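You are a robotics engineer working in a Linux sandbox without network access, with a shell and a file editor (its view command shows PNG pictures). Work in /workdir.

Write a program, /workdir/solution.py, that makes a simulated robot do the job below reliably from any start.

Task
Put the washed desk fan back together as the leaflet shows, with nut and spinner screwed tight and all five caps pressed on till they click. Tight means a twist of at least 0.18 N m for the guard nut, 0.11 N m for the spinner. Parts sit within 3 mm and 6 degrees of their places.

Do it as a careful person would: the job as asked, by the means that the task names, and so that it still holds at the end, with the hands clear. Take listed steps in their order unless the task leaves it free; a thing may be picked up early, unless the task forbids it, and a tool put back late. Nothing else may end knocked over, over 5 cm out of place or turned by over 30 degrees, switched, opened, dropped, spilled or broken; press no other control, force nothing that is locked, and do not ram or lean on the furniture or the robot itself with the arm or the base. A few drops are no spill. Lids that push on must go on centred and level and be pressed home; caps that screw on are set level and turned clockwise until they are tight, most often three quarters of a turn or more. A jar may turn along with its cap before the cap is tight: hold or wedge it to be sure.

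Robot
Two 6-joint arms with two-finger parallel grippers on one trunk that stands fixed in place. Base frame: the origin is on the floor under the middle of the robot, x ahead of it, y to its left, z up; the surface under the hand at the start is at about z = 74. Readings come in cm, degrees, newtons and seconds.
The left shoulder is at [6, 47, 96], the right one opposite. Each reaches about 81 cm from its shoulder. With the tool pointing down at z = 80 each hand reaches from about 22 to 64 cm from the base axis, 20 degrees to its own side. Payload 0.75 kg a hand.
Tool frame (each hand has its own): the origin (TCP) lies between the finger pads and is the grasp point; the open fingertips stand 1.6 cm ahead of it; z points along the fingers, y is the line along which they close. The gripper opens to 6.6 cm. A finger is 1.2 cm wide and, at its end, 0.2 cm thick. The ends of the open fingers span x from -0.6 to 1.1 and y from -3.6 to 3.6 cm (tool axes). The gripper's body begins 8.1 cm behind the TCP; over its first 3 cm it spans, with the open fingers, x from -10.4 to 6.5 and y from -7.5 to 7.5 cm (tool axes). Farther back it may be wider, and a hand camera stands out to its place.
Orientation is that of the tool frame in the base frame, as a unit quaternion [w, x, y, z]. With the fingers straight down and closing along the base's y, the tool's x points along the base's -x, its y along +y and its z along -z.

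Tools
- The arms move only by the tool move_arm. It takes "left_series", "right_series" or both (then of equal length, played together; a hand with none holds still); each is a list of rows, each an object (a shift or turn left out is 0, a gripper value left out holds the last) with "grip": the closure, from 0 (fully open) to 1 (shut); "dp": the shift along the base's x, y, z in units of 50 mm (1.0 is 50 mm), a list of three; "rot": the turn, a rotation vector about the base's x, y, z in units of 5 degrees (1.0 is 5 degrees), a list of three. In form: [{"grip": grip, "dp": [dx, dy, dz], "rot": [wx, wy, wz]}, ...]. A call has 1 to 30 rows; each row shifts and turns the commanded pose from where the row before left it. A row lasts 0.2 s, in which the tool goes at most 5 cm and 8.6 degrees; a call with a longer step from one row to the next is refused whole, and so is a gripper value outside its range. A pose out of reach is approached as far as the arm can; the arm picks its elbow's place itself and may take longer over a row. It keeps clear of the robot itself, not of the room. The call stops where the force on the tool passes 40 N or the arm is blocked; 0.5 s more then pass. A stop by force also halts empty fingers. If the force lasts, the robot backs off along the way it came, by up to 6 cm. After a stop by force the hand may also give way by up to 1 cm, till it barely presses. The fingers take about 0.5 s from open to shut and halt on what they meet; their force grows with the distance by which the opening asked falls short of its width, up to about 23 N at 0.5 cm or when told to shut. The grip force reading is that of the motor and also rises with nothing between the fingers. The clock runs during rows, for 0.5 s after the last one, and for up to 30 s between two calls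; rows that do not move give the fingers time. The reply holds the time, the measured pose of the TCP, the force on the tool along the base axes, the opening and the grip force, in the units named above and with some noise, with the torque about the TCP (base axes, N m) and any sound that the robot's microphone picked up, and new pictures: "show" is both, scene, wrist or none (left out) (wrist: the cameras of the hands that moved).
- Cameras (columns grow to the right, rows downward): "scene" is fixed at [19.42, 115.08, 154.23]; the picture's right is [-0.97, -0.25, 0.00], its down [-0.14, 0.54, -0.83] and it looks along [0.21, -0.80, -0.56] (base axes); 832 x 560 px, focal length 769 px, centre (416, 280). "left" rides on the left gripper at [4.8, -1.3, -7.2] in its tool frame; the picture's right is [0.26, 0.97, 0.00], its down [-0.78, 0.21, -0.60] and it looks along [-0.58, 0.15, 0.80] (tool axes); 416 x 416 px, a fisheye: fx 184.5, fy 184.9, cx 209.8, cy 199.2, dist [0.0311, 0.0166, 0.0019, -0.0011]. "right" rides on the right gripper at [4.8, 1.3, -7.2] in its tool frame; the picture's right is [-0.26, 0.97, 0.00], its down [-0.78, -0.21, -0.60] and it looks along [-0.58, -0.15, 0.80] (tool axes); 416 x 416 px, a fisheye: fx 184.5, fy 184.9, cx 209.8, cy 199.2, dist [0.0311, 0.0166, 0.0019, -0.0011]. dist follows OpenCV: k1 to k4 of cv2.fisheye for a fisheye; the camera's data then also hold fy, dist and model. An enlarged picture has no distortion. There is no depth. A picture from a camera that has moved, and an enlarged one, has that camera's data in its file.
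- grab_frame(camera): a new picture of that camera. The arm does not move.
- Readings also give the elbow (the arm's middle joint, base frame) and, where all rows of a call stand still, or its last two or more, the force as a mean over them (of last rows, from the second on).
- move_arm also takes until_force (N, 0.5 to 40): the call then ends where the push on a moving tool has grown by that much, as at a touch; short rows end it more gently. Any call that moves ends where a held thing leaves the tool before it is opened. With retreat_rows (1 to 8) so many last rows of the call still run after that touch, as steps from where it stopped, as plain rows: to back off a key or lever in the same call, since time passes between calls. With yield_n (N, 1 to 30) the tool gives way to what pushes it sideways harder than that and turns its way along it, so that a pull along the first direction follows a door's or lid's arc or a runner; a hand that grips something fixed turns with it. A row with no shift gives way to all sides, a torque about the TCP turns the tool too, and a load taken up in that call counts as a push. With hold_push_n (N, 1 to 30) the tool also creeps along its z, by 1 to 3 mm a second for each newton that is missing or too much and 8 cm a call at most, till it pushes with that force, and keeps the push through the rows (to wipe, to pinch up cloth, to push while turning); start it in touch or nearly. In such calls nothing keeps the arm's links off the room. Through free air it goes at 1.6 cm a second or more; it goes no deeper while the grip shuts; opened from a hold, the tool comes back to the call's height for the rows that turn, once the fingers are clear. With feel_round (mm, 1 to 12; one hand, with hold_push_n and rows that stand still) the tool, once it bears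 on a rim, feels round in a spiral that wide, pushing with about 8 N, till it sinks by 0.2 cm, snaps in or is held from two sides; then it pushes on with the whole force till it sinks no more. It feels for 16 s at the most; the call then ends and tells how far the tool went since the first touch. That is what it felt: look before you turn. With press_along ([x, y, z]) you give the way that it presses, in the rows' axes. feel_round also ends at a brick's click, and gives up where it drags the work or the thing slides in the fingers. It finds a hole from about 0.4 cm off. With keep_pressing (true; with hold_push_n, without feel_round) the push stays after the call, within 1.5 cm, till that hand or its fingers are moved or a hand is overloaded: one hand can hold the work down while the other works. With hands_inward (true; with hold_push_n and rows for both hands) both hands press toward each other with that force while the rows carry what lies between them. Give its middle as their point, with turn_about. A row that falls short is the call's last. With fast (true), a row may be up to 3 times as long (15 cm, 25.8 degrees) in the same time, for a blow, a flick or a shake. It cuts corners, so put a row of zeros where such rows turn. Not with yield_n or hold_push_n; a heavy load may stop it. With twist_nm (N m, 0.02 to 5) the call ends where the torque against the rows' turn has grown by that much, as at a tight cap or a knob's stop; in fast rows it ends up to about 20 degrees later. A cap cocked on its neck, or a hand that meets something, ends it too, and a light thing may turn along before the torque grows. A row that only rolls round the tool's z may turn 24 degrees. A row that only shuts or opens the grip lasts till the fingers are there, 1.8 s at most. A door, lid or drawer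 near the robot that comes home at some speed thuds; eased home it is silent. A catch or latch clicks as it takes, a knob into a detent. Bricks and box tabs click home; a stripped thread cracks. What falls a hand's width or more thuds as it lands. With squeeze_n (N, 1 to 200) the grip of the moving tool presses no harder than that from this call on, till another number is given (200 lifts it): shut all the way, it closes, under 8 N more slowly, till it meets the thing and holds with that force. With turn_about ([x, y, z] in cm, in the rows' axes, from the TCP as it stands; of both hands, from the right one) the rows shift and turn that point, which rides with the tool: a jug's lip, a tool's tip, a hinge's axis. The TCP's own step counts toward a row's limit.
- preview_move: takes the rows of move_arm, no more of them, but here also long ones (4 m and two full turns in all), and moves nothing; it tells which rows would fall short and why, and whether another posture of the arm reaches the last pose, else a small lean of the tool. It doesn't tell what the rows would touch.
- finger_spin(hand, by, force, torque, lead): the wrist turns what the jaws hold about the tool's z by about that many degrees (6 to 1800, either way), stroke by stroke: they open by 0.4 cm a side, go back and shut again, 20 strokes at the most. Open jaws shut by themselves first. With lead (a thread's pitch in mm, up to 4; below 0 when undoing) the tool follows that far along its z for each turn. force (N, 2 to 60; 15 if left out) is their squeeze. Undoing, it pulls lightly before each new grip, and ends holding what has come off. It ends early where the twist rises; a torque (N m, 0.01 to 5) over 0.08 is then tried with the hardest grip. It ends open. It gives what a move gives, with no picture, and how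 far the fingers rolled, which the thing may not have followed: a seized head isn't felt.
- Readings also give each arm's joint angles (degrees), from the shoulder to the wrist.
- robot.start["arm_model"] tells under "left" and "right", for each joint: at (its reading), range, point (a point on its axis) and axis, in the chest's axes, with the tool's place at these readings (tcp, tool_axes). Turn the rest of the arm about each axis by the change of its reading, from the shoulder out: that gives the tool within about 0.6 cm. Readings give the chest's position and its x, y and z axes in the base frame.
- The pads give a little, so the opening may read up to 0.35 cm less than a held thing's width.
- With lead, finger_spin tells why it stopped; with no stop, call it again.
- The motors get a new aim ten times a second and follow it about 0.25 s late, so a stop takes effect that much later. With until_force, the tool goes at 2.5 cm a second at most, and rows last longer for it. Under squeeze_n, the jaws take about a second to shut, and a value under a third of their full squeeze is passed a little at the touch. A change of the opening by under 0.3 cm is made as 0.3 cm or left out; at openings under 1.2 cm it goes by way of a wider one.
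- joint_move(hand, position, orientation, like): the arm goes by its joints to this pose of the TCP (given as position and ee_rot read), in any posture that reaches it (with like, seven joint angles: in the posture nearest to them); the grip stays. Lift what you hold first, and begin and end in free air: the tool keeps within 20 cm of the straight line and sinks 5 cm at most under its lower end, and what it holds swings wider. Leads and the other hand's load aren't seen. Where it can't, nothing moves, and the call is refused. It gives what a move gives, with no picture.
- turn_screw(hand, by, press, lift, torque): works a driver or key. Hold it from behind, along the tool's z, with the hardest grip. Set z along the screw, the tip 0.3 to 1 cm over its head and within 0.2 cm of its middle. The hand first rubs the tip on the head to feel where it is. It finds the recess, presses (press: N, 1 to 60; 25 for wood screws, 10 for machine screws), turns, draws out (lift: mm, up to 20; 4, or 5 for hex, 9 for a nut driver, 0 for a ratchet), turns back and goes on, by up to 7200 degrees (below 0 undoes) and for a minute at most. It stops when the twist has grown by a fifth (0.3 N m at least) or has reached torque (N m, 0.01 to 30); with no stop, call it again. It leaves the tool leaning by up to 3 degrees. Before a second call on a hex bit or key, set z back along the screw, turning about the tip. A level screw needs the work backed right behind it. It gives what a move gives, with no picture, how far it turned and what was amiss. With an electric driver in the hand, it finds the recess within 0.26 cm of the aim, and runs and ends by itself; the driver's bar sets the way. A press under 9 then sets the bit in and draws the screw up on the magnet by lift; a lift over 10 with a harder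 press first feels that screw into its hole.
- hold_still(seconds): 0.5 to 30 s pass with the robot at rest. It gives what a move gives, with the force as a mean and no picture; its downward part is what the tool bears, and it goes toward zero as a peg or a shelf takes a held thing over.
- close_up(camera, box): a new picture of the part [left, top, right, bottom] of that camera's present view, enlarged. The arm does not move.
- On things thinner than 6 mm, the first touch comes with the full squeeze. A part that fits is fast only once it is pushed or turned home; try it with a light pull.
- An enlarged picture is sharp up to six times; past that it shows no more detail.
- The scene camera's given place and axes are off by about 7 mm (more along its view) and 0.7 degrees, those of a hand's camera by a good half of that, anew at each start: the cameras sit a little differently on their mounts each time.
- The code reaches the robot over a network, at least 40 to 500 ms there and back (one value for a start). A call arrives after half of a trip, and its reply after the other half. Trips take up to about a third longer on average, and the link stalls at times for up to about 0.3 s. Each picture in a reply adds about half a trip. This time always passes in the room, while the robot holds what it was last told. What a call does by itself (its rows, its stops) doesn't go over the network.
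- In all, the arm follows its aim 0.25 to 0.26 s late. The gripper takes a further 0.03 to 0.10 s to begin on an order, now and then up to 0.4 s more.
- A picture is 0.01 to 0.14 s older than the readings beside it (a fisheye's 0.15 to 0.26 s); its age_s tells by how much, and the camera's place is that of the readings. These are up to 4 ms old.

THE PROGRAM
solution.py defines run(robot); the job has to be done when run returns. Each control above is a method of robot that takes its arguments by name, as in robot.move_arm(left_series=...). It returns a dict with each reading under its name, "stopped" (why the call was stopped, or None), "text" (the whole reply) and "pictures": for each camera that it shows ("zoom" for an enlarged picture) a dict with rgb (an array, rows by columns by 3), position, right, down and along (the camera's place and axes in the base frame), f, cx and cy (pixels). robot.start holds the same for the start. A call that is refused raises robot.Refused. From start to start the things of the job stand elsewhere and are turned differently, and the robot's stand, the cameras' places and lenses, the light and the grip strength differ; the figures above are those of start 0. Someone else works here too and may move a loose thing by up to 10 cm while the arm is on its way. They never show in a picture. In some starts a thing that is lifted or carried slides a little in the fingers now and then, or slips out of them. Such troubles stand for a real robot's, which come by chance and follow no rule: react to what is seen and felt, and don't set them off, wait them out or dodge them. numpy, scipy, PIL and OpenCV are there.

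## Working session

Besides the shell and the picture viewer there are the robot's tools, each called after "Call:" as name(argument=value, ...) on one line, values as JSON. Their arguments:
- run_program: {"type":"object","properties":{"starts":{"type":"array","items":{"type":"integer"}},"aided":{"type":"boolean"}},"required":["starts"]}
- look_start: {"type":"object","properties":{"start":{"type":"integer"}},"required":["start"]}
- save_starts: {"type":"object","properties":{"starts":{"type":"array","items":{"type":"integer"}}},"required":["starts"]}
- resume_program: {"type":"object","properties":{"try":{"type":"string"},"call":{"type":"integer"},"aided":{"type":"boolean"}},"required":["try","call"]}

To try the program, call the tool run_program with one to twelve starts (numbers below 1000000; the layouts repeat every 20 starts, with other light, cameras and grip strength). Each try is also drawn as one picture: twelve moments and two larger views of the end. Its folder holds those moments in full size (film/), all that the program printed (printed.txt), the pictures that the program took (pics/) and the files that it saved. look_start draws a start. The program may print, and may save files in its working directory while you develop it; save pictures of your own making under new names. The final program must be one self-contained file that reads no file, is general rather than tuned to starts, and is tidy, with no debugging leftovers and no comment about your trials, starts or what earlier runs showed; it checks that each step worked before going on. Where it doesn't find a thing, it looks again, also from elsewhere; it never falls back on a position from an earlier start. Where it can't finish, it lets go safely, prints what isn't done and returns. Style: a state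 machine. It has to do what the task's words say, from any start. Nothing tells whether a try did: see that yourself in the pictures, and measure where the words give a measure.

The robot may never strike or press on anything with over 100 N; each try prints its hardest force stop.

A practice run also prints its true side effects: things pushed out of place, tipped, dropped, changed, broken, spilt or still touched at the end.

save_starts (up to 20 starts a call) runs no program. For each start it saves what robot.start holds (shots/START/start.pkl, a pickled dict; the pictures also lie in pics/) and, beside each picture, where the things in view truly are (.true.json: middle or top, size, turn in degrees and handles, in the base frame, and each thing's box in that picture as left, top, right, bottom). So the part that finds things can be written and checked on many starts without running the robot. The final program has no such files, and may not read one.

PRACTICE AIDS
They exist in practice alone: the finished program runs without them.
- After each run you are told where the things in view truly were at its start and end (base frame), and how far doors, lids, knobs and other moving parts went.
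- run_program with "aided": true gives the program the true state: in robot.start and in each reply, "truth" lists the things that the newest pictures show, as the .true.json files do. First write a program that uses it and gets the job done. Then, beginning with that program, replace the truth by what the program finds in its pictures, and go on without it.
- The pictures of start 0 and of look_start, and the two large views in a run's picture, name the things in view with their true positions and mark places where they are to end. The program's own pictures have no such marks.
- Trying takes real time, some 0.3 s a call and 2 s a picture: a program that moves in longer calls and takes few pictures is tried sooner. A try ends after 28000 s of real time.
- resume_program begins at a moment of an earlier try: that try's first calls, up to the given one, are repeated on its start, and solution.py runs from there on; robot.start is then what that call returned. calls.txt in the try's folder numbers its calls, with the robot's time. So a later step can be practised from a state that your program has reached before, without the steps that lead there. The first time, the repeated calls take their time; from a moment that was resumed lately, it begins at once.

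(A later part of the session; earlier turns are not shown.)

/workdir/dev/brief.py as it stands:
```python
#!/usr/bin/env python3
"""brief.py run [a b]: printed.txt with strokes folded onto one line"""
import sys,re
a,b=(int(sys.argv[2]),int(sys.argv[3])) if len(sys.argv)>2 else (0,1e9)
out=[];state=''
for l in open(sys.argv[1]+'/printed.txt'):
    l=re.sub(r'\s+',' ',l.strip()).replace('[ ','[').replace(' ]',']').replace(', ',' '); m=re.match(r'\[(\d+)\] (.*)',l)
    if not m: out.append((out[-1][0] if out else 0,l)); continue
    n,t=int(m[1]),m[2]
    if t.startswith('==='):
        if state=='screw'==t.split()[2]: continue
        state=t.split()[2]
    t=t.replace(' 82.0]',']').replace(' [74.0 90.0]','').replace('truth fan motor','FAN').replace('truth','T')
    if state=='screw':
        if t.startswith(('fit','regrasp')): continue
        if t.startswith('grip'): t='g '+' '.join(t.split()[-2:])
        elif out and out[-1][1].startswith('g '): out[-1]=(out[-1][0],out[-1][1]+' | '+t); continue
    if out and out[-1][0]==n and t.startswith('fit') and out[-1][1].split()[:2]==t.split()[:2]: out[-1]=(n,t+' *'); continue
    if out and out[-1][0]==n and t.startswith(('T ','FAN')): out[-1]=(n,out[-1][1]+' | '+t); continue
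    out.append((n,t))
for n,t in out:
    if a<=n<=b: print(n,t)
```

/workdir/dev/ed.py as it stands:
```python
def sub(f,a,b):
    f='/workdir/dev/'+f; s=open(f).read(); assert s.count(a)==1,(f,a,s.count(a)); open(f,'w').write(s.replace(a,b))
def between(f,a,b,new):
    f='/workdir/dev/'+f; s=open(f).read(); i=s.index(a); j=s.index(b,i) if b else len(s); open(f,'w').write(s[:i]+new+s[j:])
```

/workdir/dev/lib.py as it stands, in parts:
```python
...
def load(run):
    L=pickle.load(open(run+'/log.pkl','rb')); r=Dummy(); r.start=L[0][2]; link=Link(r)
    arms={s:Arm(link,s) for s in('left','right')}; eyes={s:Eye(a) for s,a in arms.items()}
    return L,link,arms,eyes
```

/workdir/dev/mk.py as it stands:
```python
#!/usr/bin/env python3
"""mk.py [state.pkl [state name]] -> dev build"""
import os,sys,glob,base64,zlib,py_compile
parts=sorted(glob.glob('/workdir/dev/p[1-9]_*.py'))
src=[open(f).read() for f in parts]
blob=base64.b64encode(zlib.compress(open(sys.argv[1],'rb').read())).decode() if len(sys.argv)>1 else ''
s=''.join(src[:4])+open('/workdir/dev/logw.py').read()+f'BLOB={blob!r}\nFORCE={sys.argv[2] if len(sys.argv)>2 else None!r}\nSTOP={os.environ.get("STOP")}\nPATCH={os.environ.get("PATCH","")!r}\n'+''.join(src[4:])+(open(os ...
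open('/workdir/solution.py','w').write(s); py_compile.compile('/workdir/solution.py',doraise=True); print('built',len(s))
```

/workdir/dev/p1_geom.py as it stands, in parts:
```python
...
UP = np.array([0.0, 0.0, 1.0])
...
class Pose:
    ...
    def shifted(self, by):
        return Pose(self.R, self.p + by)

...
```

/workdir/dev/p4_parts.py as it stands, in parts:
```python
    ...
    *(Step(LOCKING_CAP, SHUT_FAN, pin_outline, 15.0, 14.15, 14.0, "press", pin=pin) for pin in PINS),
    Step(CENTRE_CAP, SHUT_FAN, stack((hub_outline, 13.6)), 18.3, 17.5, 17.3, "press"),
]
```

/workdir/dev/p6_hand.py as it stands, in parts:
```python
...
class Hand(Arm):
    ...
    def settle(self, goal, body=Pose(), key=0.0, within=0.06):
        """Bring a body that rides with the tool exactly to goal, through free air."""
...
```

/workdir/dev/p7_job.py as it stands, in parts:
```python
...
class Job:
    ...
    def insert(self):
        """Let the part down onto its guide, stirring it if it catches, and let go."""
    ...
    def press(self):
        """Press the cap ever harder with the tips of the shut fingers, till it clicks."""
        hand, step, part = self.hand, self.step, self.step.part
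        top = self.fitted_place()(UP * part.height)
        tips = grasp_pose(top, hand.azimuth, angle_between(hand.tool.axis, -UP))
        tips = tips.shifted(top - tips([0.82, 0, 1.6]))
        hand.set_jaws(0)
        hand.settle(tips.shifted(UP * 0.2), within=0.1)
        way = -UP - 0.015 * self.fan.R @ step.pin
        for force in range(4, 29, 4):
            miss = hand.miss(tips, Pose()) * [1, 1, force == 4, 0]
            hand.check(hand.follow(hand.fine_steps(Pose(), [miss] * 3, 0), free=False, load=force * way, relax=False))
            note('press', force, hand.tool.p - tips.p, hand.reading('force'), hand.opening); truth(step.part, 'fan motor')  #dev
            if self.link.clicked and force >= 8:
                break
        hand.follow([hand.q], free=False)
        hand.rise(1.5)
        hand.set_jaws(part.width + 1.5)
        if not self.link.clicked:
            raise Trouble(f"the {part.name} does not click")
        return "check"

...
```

```bash
cd /workdir; python3 dev/brief.py runs/021_start25 | grep -v "settle\|fit " | cut -c1-200
```

```text
604 === state find 5 t 1126.7
609 === state take 5 t 1133.6
609 plan locking cap lean 34.0 strain [5.52 3.83] stretch [42.99 52.77] [array([-39. 58. 132.]) array([16. 41. -27.])]
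616 grip locking cap 1.6 21.9
618 === state carry 5 t 1153.0
626 === state insert 5 t 1168.3
632 lower 0.0 [-0.04 -0.05 -0.1 -0.35] [-1.3 -1.6 -0.6]
635 === state press 5 t 1181.1
640 ! move_arm None ['heard: snap']
641 press 4 [-0.07 -0. 0.08] [-3.4 -4.0 0.9] 0.0 | FAN [35.7 -0.5] 147.0 0 | T locking cap [33.6 9.2 88.9] 50.0 0 [88.1 89.6]
642 press 8 [-0.07 -0. 0.05] [-1.7 -0.5 5.7] 0.0 | FAN [35.7 -0.5] 147.0 0 | T locking cap [33.6 9.2 88.9] 50.0 0 [88.1 89.6]
645 === state check 5 t 1196.0
646 check locking cap [-0.02 0.03 0.13] 0.19 | FAN [35.7 -0.5] 147.0 0 | T locking cap [33.6 9.2 88.9] 50.0 0 [88.1 89.6]
646 === state proceed 5 t 1196.0
646 === state find 6 t 1196.0
652 === state take 6 t 1204.5
652 plan locking cap lean 6.0 strain [0.02 0.09] stretch [36.97 49.11] [array([0. 32. -0.]) array([-2. 65. 16.])]
658 grip locking cap 1.56 20.9
660 === state carry 6 t 1219.2
667 === state insert 6 t 1230.1
673 lower 0.0 [-0.05 -0.05 -0.2 0.19] [-3.5 -8.4 -2.1]
676 === state press 6 t 1243.8
681 press 4 [0. -0.01 0.06] [-5.4 -11.4 -0.3] 0.0 | FAN [35.7 -0.5] 147.0 0 | T locking cap [33.6 9.2 88.9] 50.0 0 [88.1 89.6] | T locking cap [26.1 -2.5 88.9] -59.0 0 [88.1 89.6]
682 press 8 [0.02 -0.01 0.04] [-0.1 4.4 7.4] 0.0 | FAN [35.7 -0.5] 147.0 0 | T locking cap [33.6 9.2 88.9] 50.0 0 [88.1 89.6] | T locking cap [26.1 -2.4 88.9] -59.0 0 [88.1 89.6]
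683 ! move_arm None ['heard: snap']
683 press 12 [-0.01 -0.06 -0.06] [-4.1 -5.3 7.3] 0.0 | FAN [35.7 -0.5] 147.0 0 | T locking cap [33.6 9.2 88.9] 50.0 0 [88.1 89.6] | T locking cap [26.1 -2.5 88.8] -59.0 0 [88.0 89.5]
686 === state check 6 t 1258.4
687 check locking cap [0.01 -0.02 0.05] 0.28 | FAN [35.7 -0.5] 147.0 0 | T locking cap [33.6 9.2 88.9] 50.0 0 [88.1 89.6] | T locking cap [26.1 -2.5 88.8] -59.0 0 [88.0 89.5]
687 === state proceed 6 t 1258.4
687 === state find 7 t 1258.4
693 === state take 7 t 1267.2
693 plan locking cap lean 6.0 strain [0.02 0.08] stretch [34.38 48.99] [array([0. 29. -0.]) array([2. 64. -16.])]
700 grip locking cap 1.6 21.2
702 === state carry 7 t 1284.6
709 === state insert 7 t 1294.1
714 lower 0.0 [0. -0.03 -0.15 -0.] [-2.4 -4.4 0.0]
717 === state press 7 t 1305.2
722 press 4 [0. 0.03 0.03] [-1.6 -2.3 2.1] 0.0 | FAN [35.7 -0.5] 147.0 0 | T locking cap [33.6 9.2 88.9] 50.0 0 [88.1 89.6] | T locking cap [26.1 -2.5 88.8] -59.0 0 [88.0 89.5] | T locking cap [37.7 -
723 press 8 [-0.02 0.03 0.03] [-3.3 -4.3 4.9] 0.0 | FAN [35.7 -0.5] 147.0 0 | T locking cap [33.6 9.2 88.9] 50.0 0 [88.1 89.6] | T locking cap [26.1 -2.5 88.8] -59.0 0 [88.0 89.5] | T locking cap [37.
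724 ! move_arm None ['heard: snap']
724 press 12 [-0.08 -0.01 -0.07] [1.4 0.0 9.3] 0.0 | FAN [35.7 -0.5] 147.0 0 | T locking cap [33.6 9.2 88.9] 50.0 0 [88.1 89.6] | T locking cap [26.1 -2.5 88.8] -59.0 0 [88.0 89.5] | T locking cap [37
727 === state check 7 t 1320.0
728 check locking cap [0.01 -0.01 0.02] 0.34 | FAN [35.7 -0.5] 147.0 0 | T locking cap [33.6 9.2 88.9] 50.0 0 [88.1 89.6] | T locking cap [26.1 -2.5 88.8] -59.0 0 [88.0 89.5] | T locking cap [37.7 -10
728 === state proceed 7 t 1320.0
728 === state find 8 t 1320.0
734 === state take 8 t 1327.3
734 plan locking cap lean 30.0 strain [5.75 4.84] stretch [34.87 53.97] [array([-40. 48. 138.]) array([-12. 47. 24.])]
741 grip locking cap 1.6 20.7
743 === state carry 8 t 1347.2
750 === state insert 8 t 1359.5
757 lower 0.0 [0.01 -0.03 -0.19 0.01] [2.1 4.5 1.6]
760 === state press 8 t 1374.5
766 press 4 [0.01 -0.05 0.01] [4.7 5.0 3.9] 0.0 | FAN [35.7 -0.5] 147.0 0 | T locking cap [33.6 9.2 88.9] 50.0 0 [88.1 89.6] | T locking cap [26.1 -2.5 88.8] -59.0 0 [88.0 89.5] | T locking cap [37.7 
767 ! move_arm None ['heard: snap']
767 press 8 [-0.01 -0.09 -0.08] [8.2 10.3 9.4] 0.0 | FAN [35.7 -0.5] 147.0 0 | T locking cap [33.6 9.2 88.9] 50.0 0 [88.1 89.6] | T locking cap [26.1 -2.5 88.8] -59.0 0 [88.0 89.5] | T locking cap [37
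770 === state check 8 t 1389.1
771 check locking cap [0.06 0.01 0.04] 0.31 | FAN [35.7 -0.5] 147.0 0 | T locking cap [33.6 9.2 88.9] 50.0 0 [88.1 89.6] | T locking cap [26.1 -2.5 88.8] -59.0 0 [88.0 89.5] | T locking cap [37.7 -10.
771 === state proceed 8 t 1389.1
771 === state find 9 t 1389.1
777 === state take 9 t 1397.3
777 plan centre cap lean 18.0 strain [2.31 0.92] stretch [36.01 51.69] [array([-32. 27. 79.]) array([-0. 59. -0.])]
784 grip centre cap 4.12 20.8
786 === state carry 9 t 1416.3
792 === state insert 9 t 1424.1
799 lower 0.0 [0.01 -0.08 -0.25 0.28] [-4.1 -5.5 -2.6]
802 === state press 9 t 1439.0
808 press 4 [-0.08 -0.04 0.01] [3.1 5.5 3.4] 0.0 | FAN [35.7 -0.5] 147.0 0 | T centre cap [35.7 -0.5 92.1] -17.0 0 [91.4 92.8]
809 press 8 [-0.07 -0.05 -0.02] [2.0 1.8 6.2] 0.0 | FAN [35.7 -0.5] 147.0 0 | T centre cap [35.7 -0.5 92.1] -17.0 0 [91.4 92.8]
810 ! move_arm None ['heard: snap']
810 press 12 [-0.07 -0.06 -0.13] [-1.9 -2.3 6.9] 0.0 | FAN [35.7 -0.5] 147.0 0 | T centre cap [35.7 -0.5 92.0] -17.0 0 [91.3 92.7]
813 === state check 9 t 1455.2
814 check centre cap [0.03 -0.04 -0.01] 0.18 | FAN [35.7 -0.5] 147.0 0 | T centre cap [35.7 -0.5 92.0] -17.0 0 [91.3 92.7]
814 === state proceed 9 t 1455.2
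814 === state finish 10 t 1455.2
814 The fan is together.
814 wall 444 cpu 19
```

View /workdir/runs/021_start25/film.png

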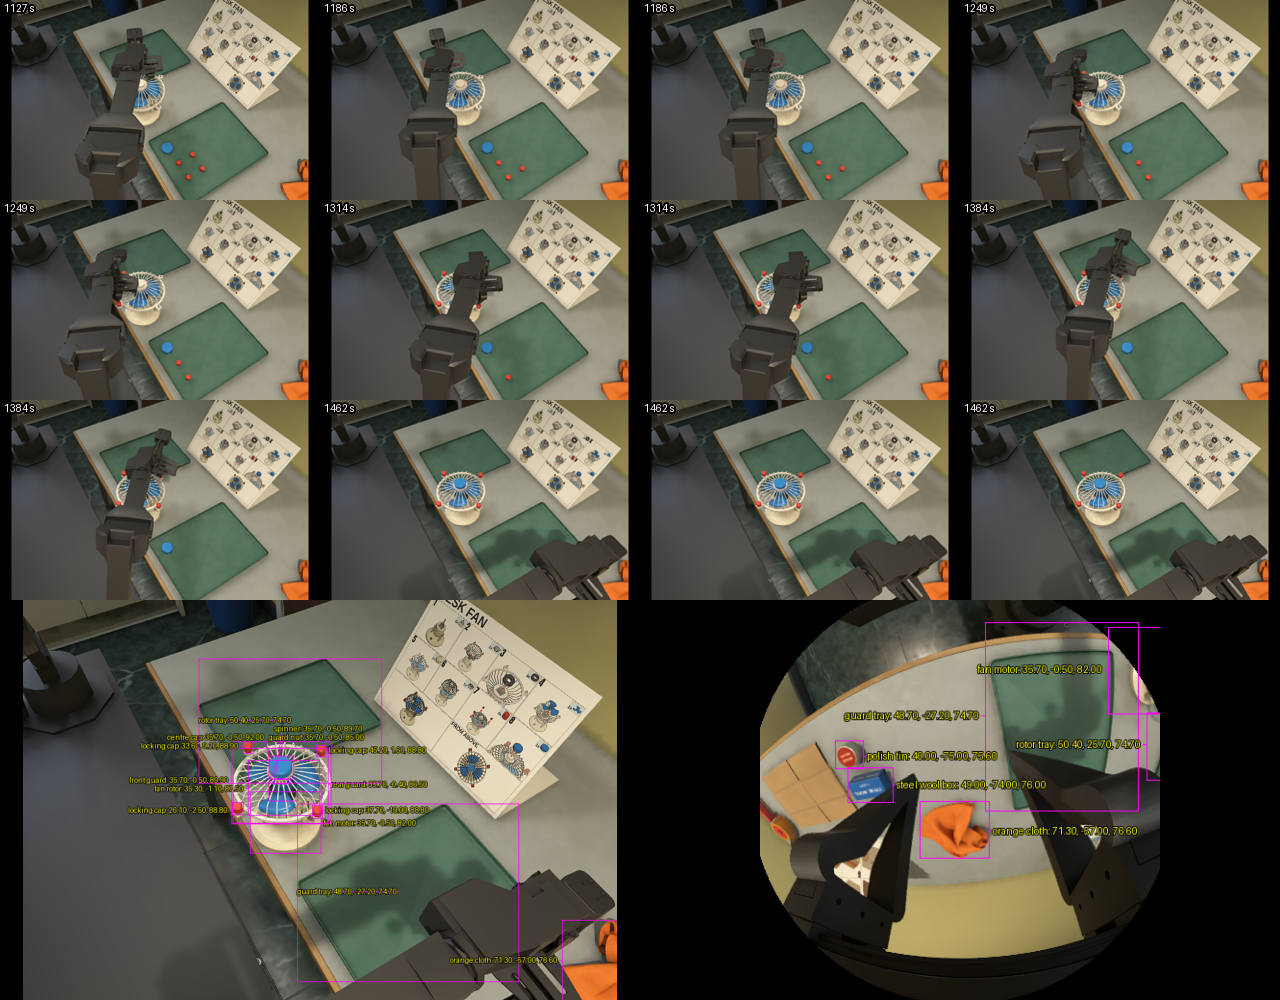

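```bash
cd /workdir; python3 dev/brief.py runs/021_start25 630 646 | cut -c1-200; cat > /tmp/h.py <<'E'
import pickle
L=pickle.load(open('runs/021_start25/log.pkl','rb'))
for i in range(632,644):
    n,k,r=L[i-604]
    print(i,n,r.get('time_s'),r.get('right_position'),r.get('right_force'),r.get('right_opening'),r.get('heard'),[(t['centre'],t['tilt']) for t in r.get('truth',[]) if t['name']=='locking cap' and t['centre'][2]>80])
print(L[640-604][2]['text'])
print(L[683-604][2]['text'])
print(L[640-604][1])
E
python3 /tmp/h.py
```

```text
630 settle [-0.01 -0.05 0.02 -0.2] 0.21
631 fit locking_cap 0.81 99 [33.67 9.08 89.23] d [0. 0. 0.] tilt 0.21 yaw 78.43 | FAN [35.7 -0.5] 147.0 0 | T locking cap [33.6 9.1 90.1] 50.0 0 [89.3 90.8]
632 lower 0.0 [-0.04 -0.05 -0.1 -0.35] [-1.3 -1.6 -0.6]
633 fit locking_cap 0.72 101 [33.65 9.08 88.31] d [0.01 0. -0.01] tilt 0.72 yaw 78.28 | FAN [35.7 -0.5] 147.0 0 | T locking cap [33.6 9.1 89.2] 50.0 1 [88.4 90.0]
635 === state press 5 t 1181.1
636 fit locking_cap 0.87 150 [33.68 9.16 88.01] d [-0. 0.03 -0.05] tilt 0.12 yaw 78.64
638 settle [-0.22 -0.17 -0. -0.05] 0.3
639 settle [-0.08 -0.11 -0.05 -0.07] 0.49
640 ! move_arm None ['heard: snap']
640 settle [-0.07 -0. -0.1 -0.45] 0.54
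641 press 4 [-0.07 -0. 0.08] [-3.4 -4.0 0.9] 0.0 | FAN [35.7 -0.5] 147.0 0 | T locking cap [33.6 9.2 88.9] 50.0 0 [88.1 89.6]
642 press 8 [-0.07 -0. 0.05] [-1.7 -0.5 5.7] 0.0 | FAN [35.7 -0.5] 147.0 0 | T locking cap [33.6 9.2 88.9] 50.0 0 [88.1 89.6]
645 === state check 5 t 1196.0
646 fit locking_cap 0.9 150 [33.65 9.16 88.04] d [-0.03 0.03 0.13] tilt 0.19 yaw 78.64
646 check locking cap [-0.02 0.03 0.13] 0.19 | FAN [35.7 -0.5] 147.0 0 | T locking cap [33.6 9.2 88.9] 50.0 0 [88.1 89.6]
646 === state proceed 5 t 1196.0
646 === state find 6 t 1196.0
632 move_arm 1177.4 [33.42, 8.88, 90.55] [-1.3, -1.6, -0.6] 1.6 None [([33.6, 9.1, 89.2], 1)]
633 close_up None None None None None [([33.6, 9.1, 89.2], 1)]
634 move_arm 1178.7 [33.39, 8.86, 90.53] [-1.3, -2.3, -0.4] 2.96 None [([33.6, 9.2, 88.9], 0)]
635 move_arm 1181.1 [33.27, 8.47, 93.04] [8.2, 13.6, -0.7] 2.96 None [([33.6, 9.2, 88.9], 0)]
636 close_up None None None None None [([33.6, 9.2, 88.9], 0)]
637 move_arm 1182.4 [33.26, 8.42, 93.02] [1.9, 2.7, -3.5] 0.0 None [([33.6, 9.2, 88.9], 0)]
638 move_arm 1184.4 [33.28, 8.95, 91.48] [-4.8, -9.9, -3.2] 0.0 None [([33.6, 9.2, 88.9], 0)]
639 move_arm 1186.1 [33.42, 9.01, 91.43] [1.4, 4.4, 0.7] 0.0 None [([33.6, 9.2, 88.9], 0)]
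640 move_arm 1187.7 [33.42, 9.12, 91.38] [2.6, 4.2, 0.5] 0.0 snap [([33.6, 9.2, 88.9], 0)]
641 move_arm 1189.0 [33.42, 9.12, 91.36] [-3.4, -4.0, 0.9] 0.0 None [([33.6, 9.2, 88.9], 0)]
642 move_arm 1190.4 [33.42, 9.12, 91.34] [-1.7, -0.5, 5.7] 0.0 None [([33.6, 9.2, 88.9], 0)]
643 move_arm 1192.0 [33.42, 9.13, 91.37] [6.4, 11.6, 0.6] 0.0 None [([33.6, 9.2, 88.9], 0)]
time_s: 1187.7
left_position: [37.94, 47.1, 102.13]
left_ee_rot: [0.002, 0.034, 0.999, -0.002]
left_force: [1.1, 0.5, 0.1]
left_wrist_torque: [-0.01, -0.01, 0.0]
left_opening: 4.84
left_finger_force: 0.1
left_joint angles: [-0.3, -7.1, 0.0, 105.6, 0.2, 81.3, -4.3]
left_elbow: [8.21, 47.01, 126.49]
right_position: [33.42, 9.12, 91.38]
right_ee_rot: [0.224, -0.596, 0.752, 0.17]
right_force: [2.6, 4.2, 0.5]
right_wrist_torque: [-0.31, 0.14, 0.07]
right_opening: 0.0
right_finger_force: 16.4
right_joint angles: [61.6, 37.6, 0.0, 67.7, 11.0, 43.4, -21.3]
right_elbow: [17.0, -26.79, 116.1]
right joints allow a turn about the tool's z of: [190.0, -150.0]
chest position: [-0.01, -0.0, 96.0]
chest axes: [[1.0, 0.0, 0.0], [0.0, 1.0, 0.0], [0.0, 0.0, 1.0]]
heard: snap
time_s: 1252.8
left_position: [37.94, 47.1, 102.13]
left_ee_rot: [0.002, 0.034, 0.999, -0.002]
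left_force: [0.2, 0.5, -0.6]
left_wrist_torque: [-0.01, -0.03, -0.02]
left_opening: 4.84
left_finger_force: 0.0
left_joint angles: [-0.3, -7.1, 0.0, 105.6, 0.2, 81.3, -4.3]
left_elbow: [8.21, 47.01, 126.49]
right_position: [26.52, -1.91, 91.11]
right_ee_rot: [0.05, -0.429, 0.902, 0.014]
right_force: [-4.1, -5.3, 7.3]
right_wrist_torque: [-0.04, -0.02, 0.01]
right_opening: 0.0
right_finger_force: 16.8
right_joint angles: [66.6, 27.2, 0.0, 80.2, -2.8, 67.2, 16.7]
right_elbow: [13.62, -29.51, 119.89]
right joints allow a turn about the tool's z of: [150.0, -190.0]
chest position: [-0.02, 0.01, 96.0]
chest axes: [[1.0, 0.0, 0.0001], [0.0, 1.0, -0.0001], [-0.0001, 0.0001, 1.0]]
heard: snap
{'right_series': [{'dp': [-0.014640131449661453, -0.013796496295411487, -0.127230620221016], 'rot': [-0.08931556316137407, 0.09549289919388082, -0.039686985524890486]}, {'dp': [0.011314005109858272, 0.018655192907645814, -0.04184123137723361], 'rot': [0.03139173708048274, -0.006979442238486892, -0.01919805879040955]}, {'dp': [0.0, 0.0, 0.0], 'rot': [1.5147722752175412e-14, -1.0032682641458259e-16, -3.250395476315098e-17]}, {'dp': [0.0, 0.0, 0.0], 'rot': [1.5147722752175412e-14, -1.0032682641458259e-16, -3.250395476315098e-17]}, {'dp': [0.002937522697779116, -0.0003706405535126578, 0.150111693515953], 'rot': [0.09599044824776723, -0.0695468245106754, 0.008750644871766357]}]}
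```

```bash
cd /workdir/dev; cat > /tmp/e.py <<'E'
import sys; sys.path.insert(0,'/workdir/dev')
from ed import *
sub('p7_job.py','if self.link.clicked and force >= 8:','if self.link.clicked and force >= 16:')
sub('p7_job.py','hand.settle(tips.shifted(UP * 0.2), within=0.1)','hand.settle(tips.shifted(UP * 0.3), within=0.1)')
sub('p7_job.py','Press the cap ever harder with the tips of the shut fingers, till it clicks.','Press the cap firmly with the tips of the shut fingers, and ever harder till it has clicked.')
sub('p4_parts.py','18.3, 17.5, 17.3','18.3, 17.45, 17.3')
E
python3 /tmp/e.py; STOP="(1,'find')" ./mk.py
```

```text
built 79863
```

Call:
run_program(starts=[34,42,39,27], aided=true)

```text
start 34: the program ran to its end; ended at 237 s after 122 calls; force stops 0; side effects: none; picture: runs/022_start34/film.png
truly, at the start (base frame, cm): fan motor middle [47.9, 9.6, 82.0], turned -97.0 degrees; rear guard middle [57.0, 34.1, 76.9], turned -87.0 degrees; fan rotor middle [39.7, 39.1, 75.8], turned -87.0 degrees; front guard middle [55.2, -13.2, 76.7], turned -93.0 degrees; guard nut middle [42.3, 26.9, 75.1], turned -87.0 degrees; spinner middle [41.6, -5.9, 75.2], turned -93.0 degrees; centre cap middle [35.1, -6.5, 75.1], turned -93.0 degrees; locking cap middle [41.2, -13.9, 75.1], turned -93.0 degrees; locking cap middle [40.8, -19.9, 75.1], turned -93.0 degrees; locking cap middle [35.2, -13.5, 75.1], turned -93.0 degrees; locking cap middle [34.8, -19.5, 75.1], turned -93.0 degrees; guard tray middle [47.6, -14.8, 74.7], turned -93.0 degrees; rotor tray middle [49.4, 36.2, 74.7], turned -87.0 degrees
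truly, at the end (base frame, cm): fan motor middle [36.4, 7.6, 82.0], turned -116.0 degrees; rear guard middle [36.4, 7.5, 86.5], turned -116.0 degrees; fan rotor middle [39.7, 39.1, 75.8], turned -87.0 degrees; front guard middle [55.2, -13.2, 76.7], turned -93.0 degrees; guard nut middle [42.3, 26.9, 75.1], turned -87.0 degrees; spinner middle [41.6, -5.9, 75.2], turned -93.0 degrees; centre cap middle [35.1, -6.5, 75.1], turned -93.0 degrees; locking cap middle [41.2, -13.9, 75.1], turned -93.0 degrees; locking cap middle [40.8, -19.9, 75.1], turned -93.0 degrees; locking cap middle [35.2, -13.5, 75.1], turned -93.0 degrees; locking cap middle [34.8, -19.5, 75.1], turned -93.0 degrees; rotor tray middle [49.4, 36.2, 74.7], turned -87.0 degrees; polish tin middle [40.0, -65.0, 75.6], turned -90.0 degrees; steel wool box middle [49.0, -64.0, 76.0], turned -93.0 degrees; guard tray middle [47.6, -14.8, 74.7], turned -93.0 degrees; soap box middle [58.0, -64.0, 75.7], turned -86.0 degrees
.83 33.94 74.34] d [ 0.03  0.01 -0.05] tilt 0.01 yaw 2.77
[88]      fit rear_guard 0.9 1627 [56.83 33.94 74.34] d [ 0.  0. -0.] tilt 0.01 yaw 2.77
[88] === state take 0 t 191.9
[88]    plan rear guard lean 0.0 strain [0.04 0.11] stretch [50.06 47.68] [array([ 0., 58., 14.]), array([ 0., 66., 23.])]
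[92]      fit rear_guard 0.87 978 [56.84 33.97 74.31] d [ 0.01  0.03 -0.03] tilt 0.13 yaw 92.77
[93]       settle [0.1  0.   0.13 0.08] 0.18
[94]       settle [-0.05 -0.   -0.11 -0.04] 0.56
[95]    grip rear guard 0.44 30.9
[98]      fit rear_guard 0.81 805 [56.79 34.05 76.87] d [-0.18  0.13 -0.21] tilt 1.84 yaw 91.74
[98] === state carry 0 t 207.2
[103]      fit rear_guard 0.81 813 [34.54 -4.   90.81] d [ 0.01  0.02 -0.08] tilt 0.63 yaw 63.56
[105]      fit motor 0.66 850 [36.24  7.27 73.86] d [ 0.   -0.12 -0.05] tilt 0.19 yaw -116.28
[105]      fit motor 0.66 850 [36.24  7.27 73.85] d [ 0.01 -0.13 -0.06] tilt 0.19 yaw -116.27
[105]      fit motor 0.66 850 [36.24  7.27 73.85] d [-0. -0. -0.] tilt 0.19 yaw -116.27
[107]      fit motor 0.69 848 [36.25  7.27 73.84] d [ 0.01 -0.02 -0.02] tilt 0.17 yaw -116.25
[107]      fit motor 0.69 850 [36.25  7.27 73.83] d [ 0.01 -0.03 -0.02] tilt 0.2 yaw -116.24
[107]      fit motor 0.69 850 [36.25  7.27 73.83] d [-0. -0. -0.] tilt 0.21 yaw -116.24
[107]    truth fan motor [36.4, 7.6, 82.0] -116.0 0 [74.0, 90.0]
[108] === state insert 0 t 223.0
[111]      fit rear_guard 0.79 820 [36.32  7.47 86.13] d [ 0.    0.02 -0.04] tilt 0.36 yaw 63.7
[112]       settle [-0.02 -0.11  0.12  0.02] 0.27
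[113]       settle [ 0.02 -0.03  0.08 -0.05] 0.21
[115]      fit rear_guard 0.77 822 [36.26  7.28 84.5 ] d [ 0.    0.01 -0.03] tilt 0.23 yaw 63.73
[115]    truth fan motor [36.4, 7.6, 82.0] -116.0 0 [74.0, 90.0]
[115]    truth rear guard [36.4, 7.4, 87.1] -116.0 0 [84.5, 89.6]
[116]       lower 0.0 [ 0.02  0.07 -0.01  0.16] [-0.2, -0.7, 0.9]
[118]      fit rear_guard 0.75 808 [36.23  7.34 83.93] d [-0.03 -0.03  0.09] tilt 0.4 yaw 63.84
[118]    truth fan motor [36.4, 7.6, 82.0] -116.0 0 [74.0, 90.0]
[118]    truth rear guard [36.4, 7.5, 86.5] -116.0 1 [83.9, 89.1]
[120] === state check 0 t 236.8
[122]      fit rear_guard 0.79 977 [36.24  7.33 83.9 ] d [0.   0.03 0.05] tilt 0.19 yaw 63.82
[122] check rear guard [-0.    0.03  0.05] 0.19
[122]    truth fan motor [36.4, 7.6, 82.0] -116.0 0 [74.0, 90.0]
[122]    truth rear guard [36.4, 7.5, 86.5] -116.0 0 [84.0, 89.0]
[122] === state proceed 0 t 236.8
[122] === state find 1 t 236.8
wall 334 cpu 69

start 42: the program ran to its end; ended at 283 s after 118 calls; force stops 0; side effects: none; picture: runs/022_start42/film.png
truly, at the start (base frame, cm): fan motor middle [54.9, -3.3, 82.0], turned -86.0 degrees; rear guard middle [59.4, 18.9, 76.9], turned -91.0 degrees; fan rotor middle [42.5, 25.0, 75.8], turned -91.0 degrees; front guard middle [62.4, -29.8, 76.7], turned -88.0 degrees; guard nut middle [44.3, 12.6, 75.1], turned -91.0 degrees; spinner middle [48.1, -23.8, 75.2], turned -88.0 degrees; centre cap middle [41.7, -25.1, 75.1], turned -88.0 degrees; locking cap middle [48.5, -31.8, 75.1], turned -88.0 degrees; locking cap middle [48.7, -37.8, 75.1], turned -88.0 degrees; locking cap middle [42.5, -32.1, 75.1], turned -88.0 degrees; locking cap middle [42.7, -38.1, 75.1], turned -88.0 degrees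; rotor tray middle [51.9, 21.5, 74.7], turned -91.0 degrees; guard tray middle [55.0, -32.1, 74.7], turned -88.0 degrees
truly, at the end (base frame, cm): fan motor middle [41.1, -3.6, 82.0], turned -42.0 degrees; rear guard middle [41.2, -3.6, 86.5], turned -132.0 degrees; fan rotor middle [42.5, 25.0, 75.8], turned -91.0 degrees; front guard middle [62.4, -29.8, 76.7], turned -88.0 degrees; guard nut middle [44.3, 12.6, 75.1], turned -91.0 degrees; spinner middle [48.1, -23.8, 75.2], turned -88.0 degrees; centre cap middle [41.7, -25.1, 75.1], turned -88.0 degrees; locking cap middle [48.5, -31.8, 75.1], turned -88.0 degrees; locking cap middle [48.7, -37.8, 75.1], turned -88.0 degrees; locking cap middle [42.5, -32.1, 75.1], turned -88.0 degrees; locking cap middle [42.7, -38.1, 75.1], turned -88.0 degrees; rotor tray middle [51.9, 21.5, 74.7], turned -91.0 degrees; guard tray middle [55.0, -32.1, 74.7], turned -88.0 degrees; polish tin middle [45.0, -80.0, 75.6], turned -90.0 degrees; steel wool box middle [54.0, -79.0, 76.0], turned -93.0 degrees
0.76
[81] === state take 0 t 216.2
[81]    plan rear guard lean 0.0 strain [2.58 6.26] stretch [51.54 54.4 ] [array([ 0., 61., 99.]), array([ 0., 77., 84.])]
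[85]      fit rear_guard 0.9 916 [59.08 18.9  74.62] d [0.06 0.05 0.03] tilt 0.15 yaw 179.26
[86]       settle [-0.1  -0.    0.22 -0.01] 0.15
[87]       settle [-0.11  0.02 -0.05  0.  ] 0.09
[88]       settle [ 0.07 -0.04 -0.03 -0.05] 0.51
[89]       settle [ 0.06 -0.03 -0.04 -0.04] 0.52
[90]    grip rear guard 0.44 33.6
[93]      fit rear_guard 0.9 635 [59.14 19.47 77.03] d [ 0.18  0.46 -0.15] tilt 0.93 yaw -177.49
[93] === state carry 0 t 242.7
[98]      fit rear_guard 0.8 593 [44.51 -8.79 90.48] d [ 0.07 -0.19  0.65] tilt 6.83 yaw 138.72
[100]      fit motor 0.61 820 [40.77 -3.67 74.15] d [-0.05  0.02  0.  ] tilt 0.22 yaw 48.13
[100]      fit motor 0.61 820 [40.77 -3.67 74.16] d [-0.05  0.02  0.  ] tilt 0.23 yaw 48.11
[100]      fit motor 0.62 820 [40.78 -3.67 74.16] d [0. 0. 0.] tilt 0.24 yaw 48.11
[102]      fit motor 0.62 820 [40.76 -3.67 74.14] d [ 0.02  0.   -0.01] tilt 0.13 yaw 48.04
[102]      fit motor 0.61 820 [40.77 -3.67 74.15] d [ 0.03  0.   -0.  ] tilt 0.2 yaw 48.04
[102]      fit motor 0.61 820 [40.77 -3.67 74.15] d [0. 0. 0.] tilt 0.21 yaw 48.04
[102]    truth fan motor [41.1, -3.6, 82.0] -42.0 0 [74.0, 90.0]
[103] === state insert 0 t 262.8
[106]      fit rear_guard 0.79 630 [40.72 -3.17 85.45] d [-0.13  0.27 -0.55] tilt 5.19 yaw 138.19
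[107]       settle [ 0.03 -0.1  -0.15  0.21] 0.12
[108]       settle [-0.03  0.08 -0.15 -0.13] 0.46
[109]       settle [ 0.01 -0.01 -0.07  0.22] 0.23
[111]      fit rear_guard 0.74 635 [40.74 -3.66 84.64] d [-0.01  0.02 -0.03] tilt 0.57 yaw 138.22
[111]    truth fan motor [41.1, -3.6, 82.0] -42.0 0 [74.0, 90.0]
[111]    truth rear guard [41.1, -3.7, 87.0] -132.0 0 [84.4, 89.6]
[112]       lower 0.0 [ 0.01  0.11 -0.17  0.19] [3.2, -4.5, 1.9]
[114]      fit rear_guard 0.76 611 [40.81 -3.65 84.21] d [ 0.06 -0.09  0.24] tilt 0.79 yaw 138.24
[114]    truth fan motor [41.1, -3.6, 82.0] -42.0 0 [74.0, 90.0]
[114]    truth rear guard [41.2, -3.6, 86.5] -132.0 1 [83.8, 89.3]
[116] === state check 0 t 282.1
[118]      fit rear_guard 0.78 895 [40.78 -3.64 84.14] d [ 0.03  0.03 -0.01] tilt 0.15 yaw 138.26
[118] check rear guard [ 0.03  0.02 -0.01] 0.15
[118]    truth fan motor [41.1, -3.6, 82.0] -42.0 0 [74.0, 90.0]
[118]    truth rear guard [41.2, -3.6, 86.5] -132.0 0 [84.0, 89.0]
[118] === state proceed 0 t 282.1
[118] === state find 1 t 282.1
wall 361 cpu 62

start 39: the program ran to its end; ended at 267 s after 119 calls; force stops 0; side effects: none; picture: runs/022_start39/film.png
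truly, at the start (base frame, cm): fan motor middle [44.1, -4.7, 82.0], turned -84.0 degrees; rear guard middle [51.7, 16.8, 76.9], turned -90.0 degrees; fan rotor middle [34.6, 22.6, 75.8], turned -90.0 degrees; front guard middle [51.9, -28.2, 76.7], turned -91.0 degrees; guard nut middle [36.7, 10.3, 75.1], turned -90.0 degrees; spinner middle [38.0, -21.4, 75.2], turned -91.0 degrees; centre cap middle [31.5, -22.3, 75.1], turned -91.0 degrees; locking cap middle [37.9, -29.4, 75.1], turned -91.0 degrees; locking cap middle [37.7, -35.4, 75.1], turned -91.0 degrees; locking cap middle [31.9, -29.3, 75.1], turned -91.0 degrees; locking cap middle [31.7, -35.3, 75.1], turned -91.0 degrees; guard tray middle [44.3, -30.1, 74.7], turned -91.0 degrees; rotor tray middle [44.1, 19.3, 74.7], turned -90.0 degrees
truly, at the end (base frame, cm): fan motor middle [33.3, -3.4, 82.0], turned -35.0 degrees; rear guard middle [48.7, 7.2, 77.7], turned -101.0 degrees; fan rotor middle [34.6, 22.6, 75.8], turned -90.0 degrees; front guard middle [51.9, -28.2, 76.7], turned -91.0 degrees; guard nut middle [36.7, 10.3, 75.1], turned -90.0 degrees; spinner middle [38.0, -21.4, 75.2], turned -91.0 degrees; centre cap middle [31.5, -22.3, 75.1], turned -91.0 degrees; locking cap middle [37.9, -29.4, 75.1], turned -91.0 degrees; locking cap middle [37.7, -35.4, 75.1], turned -91.0 degrees; locking cap middle [31.9, -29.3, 75.1], turned -91.0 degrees; locking cap middle [31.7, -35.3, 75.1], turned -91.0 degrees; guard tray middle [44.3, -30.1, 74.7], turned -91.0 degrees; rotor tray middle [44.1, 19.3, 74.7], turned -90.0 degrees; orange cloth middle [66.3, -62.0, 76.6], its own corners [[73.7, -65.7, 74.3], [65.4, -57.3, 74.3], [56.6, -56.5, 74.3], [66.2, -74.4, 74.3]], 28% lying open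; steel wool box middle [44.0, -79.0, 76.0], turned -93.0 degrees; polish tin middle [35.0, -80.0, 75.6], turned -90.0 degrees
[91]       settle [-0.03 -0.03 -0.    0.22] 0.22
[92]    grip rear guard 0.43 33.2
[95]      fit rear_guard 0.89 844 [51.53 16.72 76.98] d [-0.5  -0.04 -0.1 ] tilt 0.97 yaw 86.96
[95] === state carry 0 t 225.1
[100]      fit rear_guard 0.85 898 [ 31.85 -12.    88.66] d [ 0.07  0.12 -0.63] tilt 2.17 yaw 55.36
[102]      fit motor 0.48 826 [33.66 -3.56 74.03] d [-0.15  0.03 -0.02] tilt 0.1 yaw 55.31
[102]      fit motor 0.48 826 [33.65 -3.57 74.03] d [-0.15  0.03 -0.02] tilt 0.11 yaw 55.3
[102]      fit motor 0.48 826 [33.65 -3.57 74.03] d [-0. -0. -0.] tilt 0.11 yaw 55.31
Trouble: the fan is not where it was.
[102]    truth fan motor [33.3, -3.4, 82.0] -35.0 0 [74.0, 90.0]
[102]    truth rear guard [31.4, -11.9, 91.1] -124.0 2 [88.2, 94.0]
[102] === state recover 0 t 235.9
Trouble: joint_move was refused: it found no way there; nothing moved.
[103]    truth fan motor [33.3, -3.4, 82.0] -35.0 0 [74.0, 90.0]
[103]    truth rear guard [31.1, -11.3, 93.8] -124.0 3 [90.9, 96.8]
[103] === state recover 0 t 239.9
Trouble: joint_move was refused: it found no way there; nothing moved.
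[104]    truth fan motor [33.3, -3.4, 82.0] -35.0 0 [74.0, 90.0]
[104]    truth rear guard [30.8, -10.7, 97.6] -124.0 3 [94.5, 100.7]
[104] === state recover 0 t 242.7
Trouble: joint_move was refused: it found no way there; nothing moved.
[105]    truth fan motor [33.3, -3.4, 82.0] -35.0 0 [74.0, 90.0]
[105]    truth rear guard [30.0, -9.3, 101.3] -124.0 3 [98.1, 104.4]
[105] === state recover 0 t 245.5
Trouble: joint_move was refused: it found no way there; nothing moved.
[106]    truth fan motor [33.3, -3.4, 82.0] -35.0 0 [74.0, 90.0]
[106]    truth rear guard [29.5, -8.3, 104.7] -124.0 4 [101.4, 107.9]
[106] === state recover 0 t 248.3
Trouble: joint_move was refused: it found no way there; nothing moved.
[107]    truth fan motor [33.3, -3.4, 82.0] -35.0 0 [74.0, 90.0]
[107]    truth rear guard [28.7, -6.9, 107.5] -124.0 4 [104.3, 110.8]
[107] === state recover 0 t 251.1
Trouble: joint_move was refused: it found no way there; nothing moved.
[108]    truth fan motor [33.3, -3.4, 82.0] -35.0 0 [74.0, 90.0]
[108]    truth rear guard [27.9, -5.3, 109.7] -124.0 5 [106.1, 113.3]
[108] === state give_up 0 t 254.0
[110]    ! move_arm stopped in row 13 (left hand): the held thing left the tool; the commanded pose is now the measured one ['heard: thud']
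Not done: rear guard, guard nut, rotor, spinner, front guard, locking cap, locking cap, locking cap, locking cap, centre cap
wall 352 cpu 64

start 27: the program ran to its end; ended at 293 s after 144 calls; force stops 0; side effects: none; picture: runs/022_start27/film.png
truly, at the start (base frame, cm): fan motor middle [47.3, 10.2, 82.0], turned -104.0 degrees; rear guard middle [57.1, 33.3, 76.9], turned -86.0 degrees; fan rotor middle [39.7, 38.0, 75.8], turned -86.0 degrees; front guard middle [55.3, -14.4, 76.7], turned -92.0 degrees; guard nut middle [42.5, 25.9, 75.1], turned -86.0 degrees; spinner middle [41.5, -7.4, 75.2], turned -92.0 degrees; centre cap middle [35.0, -8.3, 75.1], turned -92.0 degrees; locking cap middle [41.3, -15.4, 75.1], turned -92.0 degrees; locking cap middle [41.1, -21.4, 75.1], turned -92.0 degrees; locking cap middle [35.3, -15.3, 75.1], turned -92.0 degrees; locking cap middle [35.1, -21.3, 75.1], turned -92.0 degrees; guard tray middle [47.8, -16.1, 74.7], turned -92.0 degrees; rotor tray middle [49.4, 35.3, 74.7], turned -86.0 degrees
truly, at the end (base frame, cm): fan motor middle [36.5, 9.1, 82.0], turned -116.0 degrees; rear guard middle [36.6, 9.1, 86.5], turned -116.0 degrees; fan rotor middle [39.7, 38.0, 75.8], turned -86.0 degrees; front guard middle [55.3, -14.4, 76.7], turned -92.0 degrees; guard nut middle [42.5, 25.9, 75.1], turned -86.0 degrees; spinner middle [41.5, -7.4, 75.2], turned -92.0 degrees; centre cap middle [35.0, -8.3, 75.1], turned -92.0 degrees; locking cap middle [41.3, -15.4, 75.1], turned -92.0 degrees; locking cap middle [41.1, -21.4, 75.1], turned -92.0 degrees; locking cap middle [35.3, -15.3, 75.1], turned -92.0 degrees; locking cap middle [35.1, -21.3, 75.1], turned -92.0 degrees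; rotor tray middle [49.4, 35.3, 74.7], turned -86.0 degrees; polish tin middle [40.0, -65.0, 75.6], turned -90.0 degrees; steel wool box middle [49.0, -64.0, 76.0], turned -93.0 degrees; soap box middle [58.0, -64.0, 75.7], turned -86.0 degrees; guard tray middle [47.8, -16.1, 74.7], turned -92.0 degrees
8 [56.77 31.8  75.11] d [-0.01  0.    0.01] tilt 6.13 yaw 7.67
[107]      fit rear_guard 0.93 805 [55.96 38.72 74.33] d [-0.04 -0.03 -0.03] tilt 0.41 yaw 3.46
[107]      fit rear_guard 0.92 1612 [55.94 38.74 74.29] d [-0.02  0.02 -0.04] tilt 0.12 yaw 3.53
[107]      fit rear_guard 0.92 1612 [55.94 38.74 74.29] d [ 0.  0. -0.] tilt 0.12 yaw 3.53
[107] === state take 0 t 234.4
[107]    plan rear guard lean 0.0 strain [0.02 0.1 ] stretch [48.85 46.31] [array([ 0., 56., 10.]), array([ 0., 65., 22.])]
[111]      fit rear_guard 0.89 1009 [55.92 38.69 74.32] d [-0.02 -0.05  0.03] tilt 0.2 yaw 93.54
[112]       settle [-0.13 -0.01  0.09  0.11] 0.08
[113]       settle [ 0.1  -0.    0.06  0.11] 0.57
[114]       settle [ 0.03 -0.02  0.06  0.18] 0.44
[115]    grip rear guard 0.44 32.9
[118]      fit rear_guard 0.9 838 [55.7  38.76 77.14] d [-0.11  0.05 -0.14] tilt 0.9 yaw 92.71
[118] === state carry 0 t 256.6
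[123]      fit rear_guard 0.85 847 [34.14 -2.14 90.85] d [ 0.    0.03 -0.08] tilt 0.61 yaw 63.71
[125]      fit motor 0.76 852 [35.97  9.14 73.89] d [-0.01  0.01  0.04] tilt 0.08 yaw -116.22
[127]      fit motor 0.75 852 [35.97  9.14 73.89] d [-0.01  0.01 -0.01] tilt 0.07 yaw -116.22
[127]    truth fan motor [36.5, 9.1, 82.0] -116.0 0 [74.0, 90.0]
[128] === state insert 0 t 274.0
[131]      fit rear_guard 0.83 848 [35.91  9.14 86.15] d [ 0.01  0.02 -0.05] tilt 0.29 yaw 63.51
[132]       settle [ 0.12 -0.01  0.15  0.11] 0.14
[133]       settle [-0.07 -0.01  0.03  0.03] 0.34
[134]       settle [-0.06 -0.02  0.04  0.03] 0.34
[135]       settle [-0.03 -0.02  0.06  0.04] 0.31
[137]      fit rear_guard 0.83 851 [35.96  9.13 84.51] d [ 0.01  0.02 -0.03] tilt 0.34 yaw 63.81
[137]    truth fan motor [36.5, 9.1, 82.0] -116.0 0 [74.0, 90.0]
[137]    truth rear guard [36.5, 9.1, 87.1] -116.0 0 [84.5, 89.6]
[138]       lower 0.0 [ 0.06 -0.01  0.    0.04] [5.1, -4.3, 0.8]
[140]      fit rear_guard 0.82 847 [36.02  9.1  83.96] d [-0.02 -0.03  0.07] tilt 0.39 yaw 63.78
[140]    truth fan motor [36.5, 9.1, 82.0] -116.0 0 [74.0, 90.0]
[140]    truth rear guard [36.6, 9.1, 86.5] -116.0 0 [83.9, 89.1]
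[142] === state check 0 t 292.6
[144]      fit rear_guard 0.86 988 [36.    9.12 83.93] d [ 0.02 -0.01  0.04] tilt 0.03 yaw 63.8
[144] check rear guard [ 0.02 -0.01  0.04] 0.03
[144]    truth fan motor [36.5, 9.1, 82.0] -116.0 0 [74.0, 90.0]
[144]    truth rear guard [36.6, 9.1, 86.5] -116.0 0 [84.0, 89.0]
[144] === state proceed 0 t 292.6
[144] === state find 1 t 292.6
wall 397 cpu 79
```

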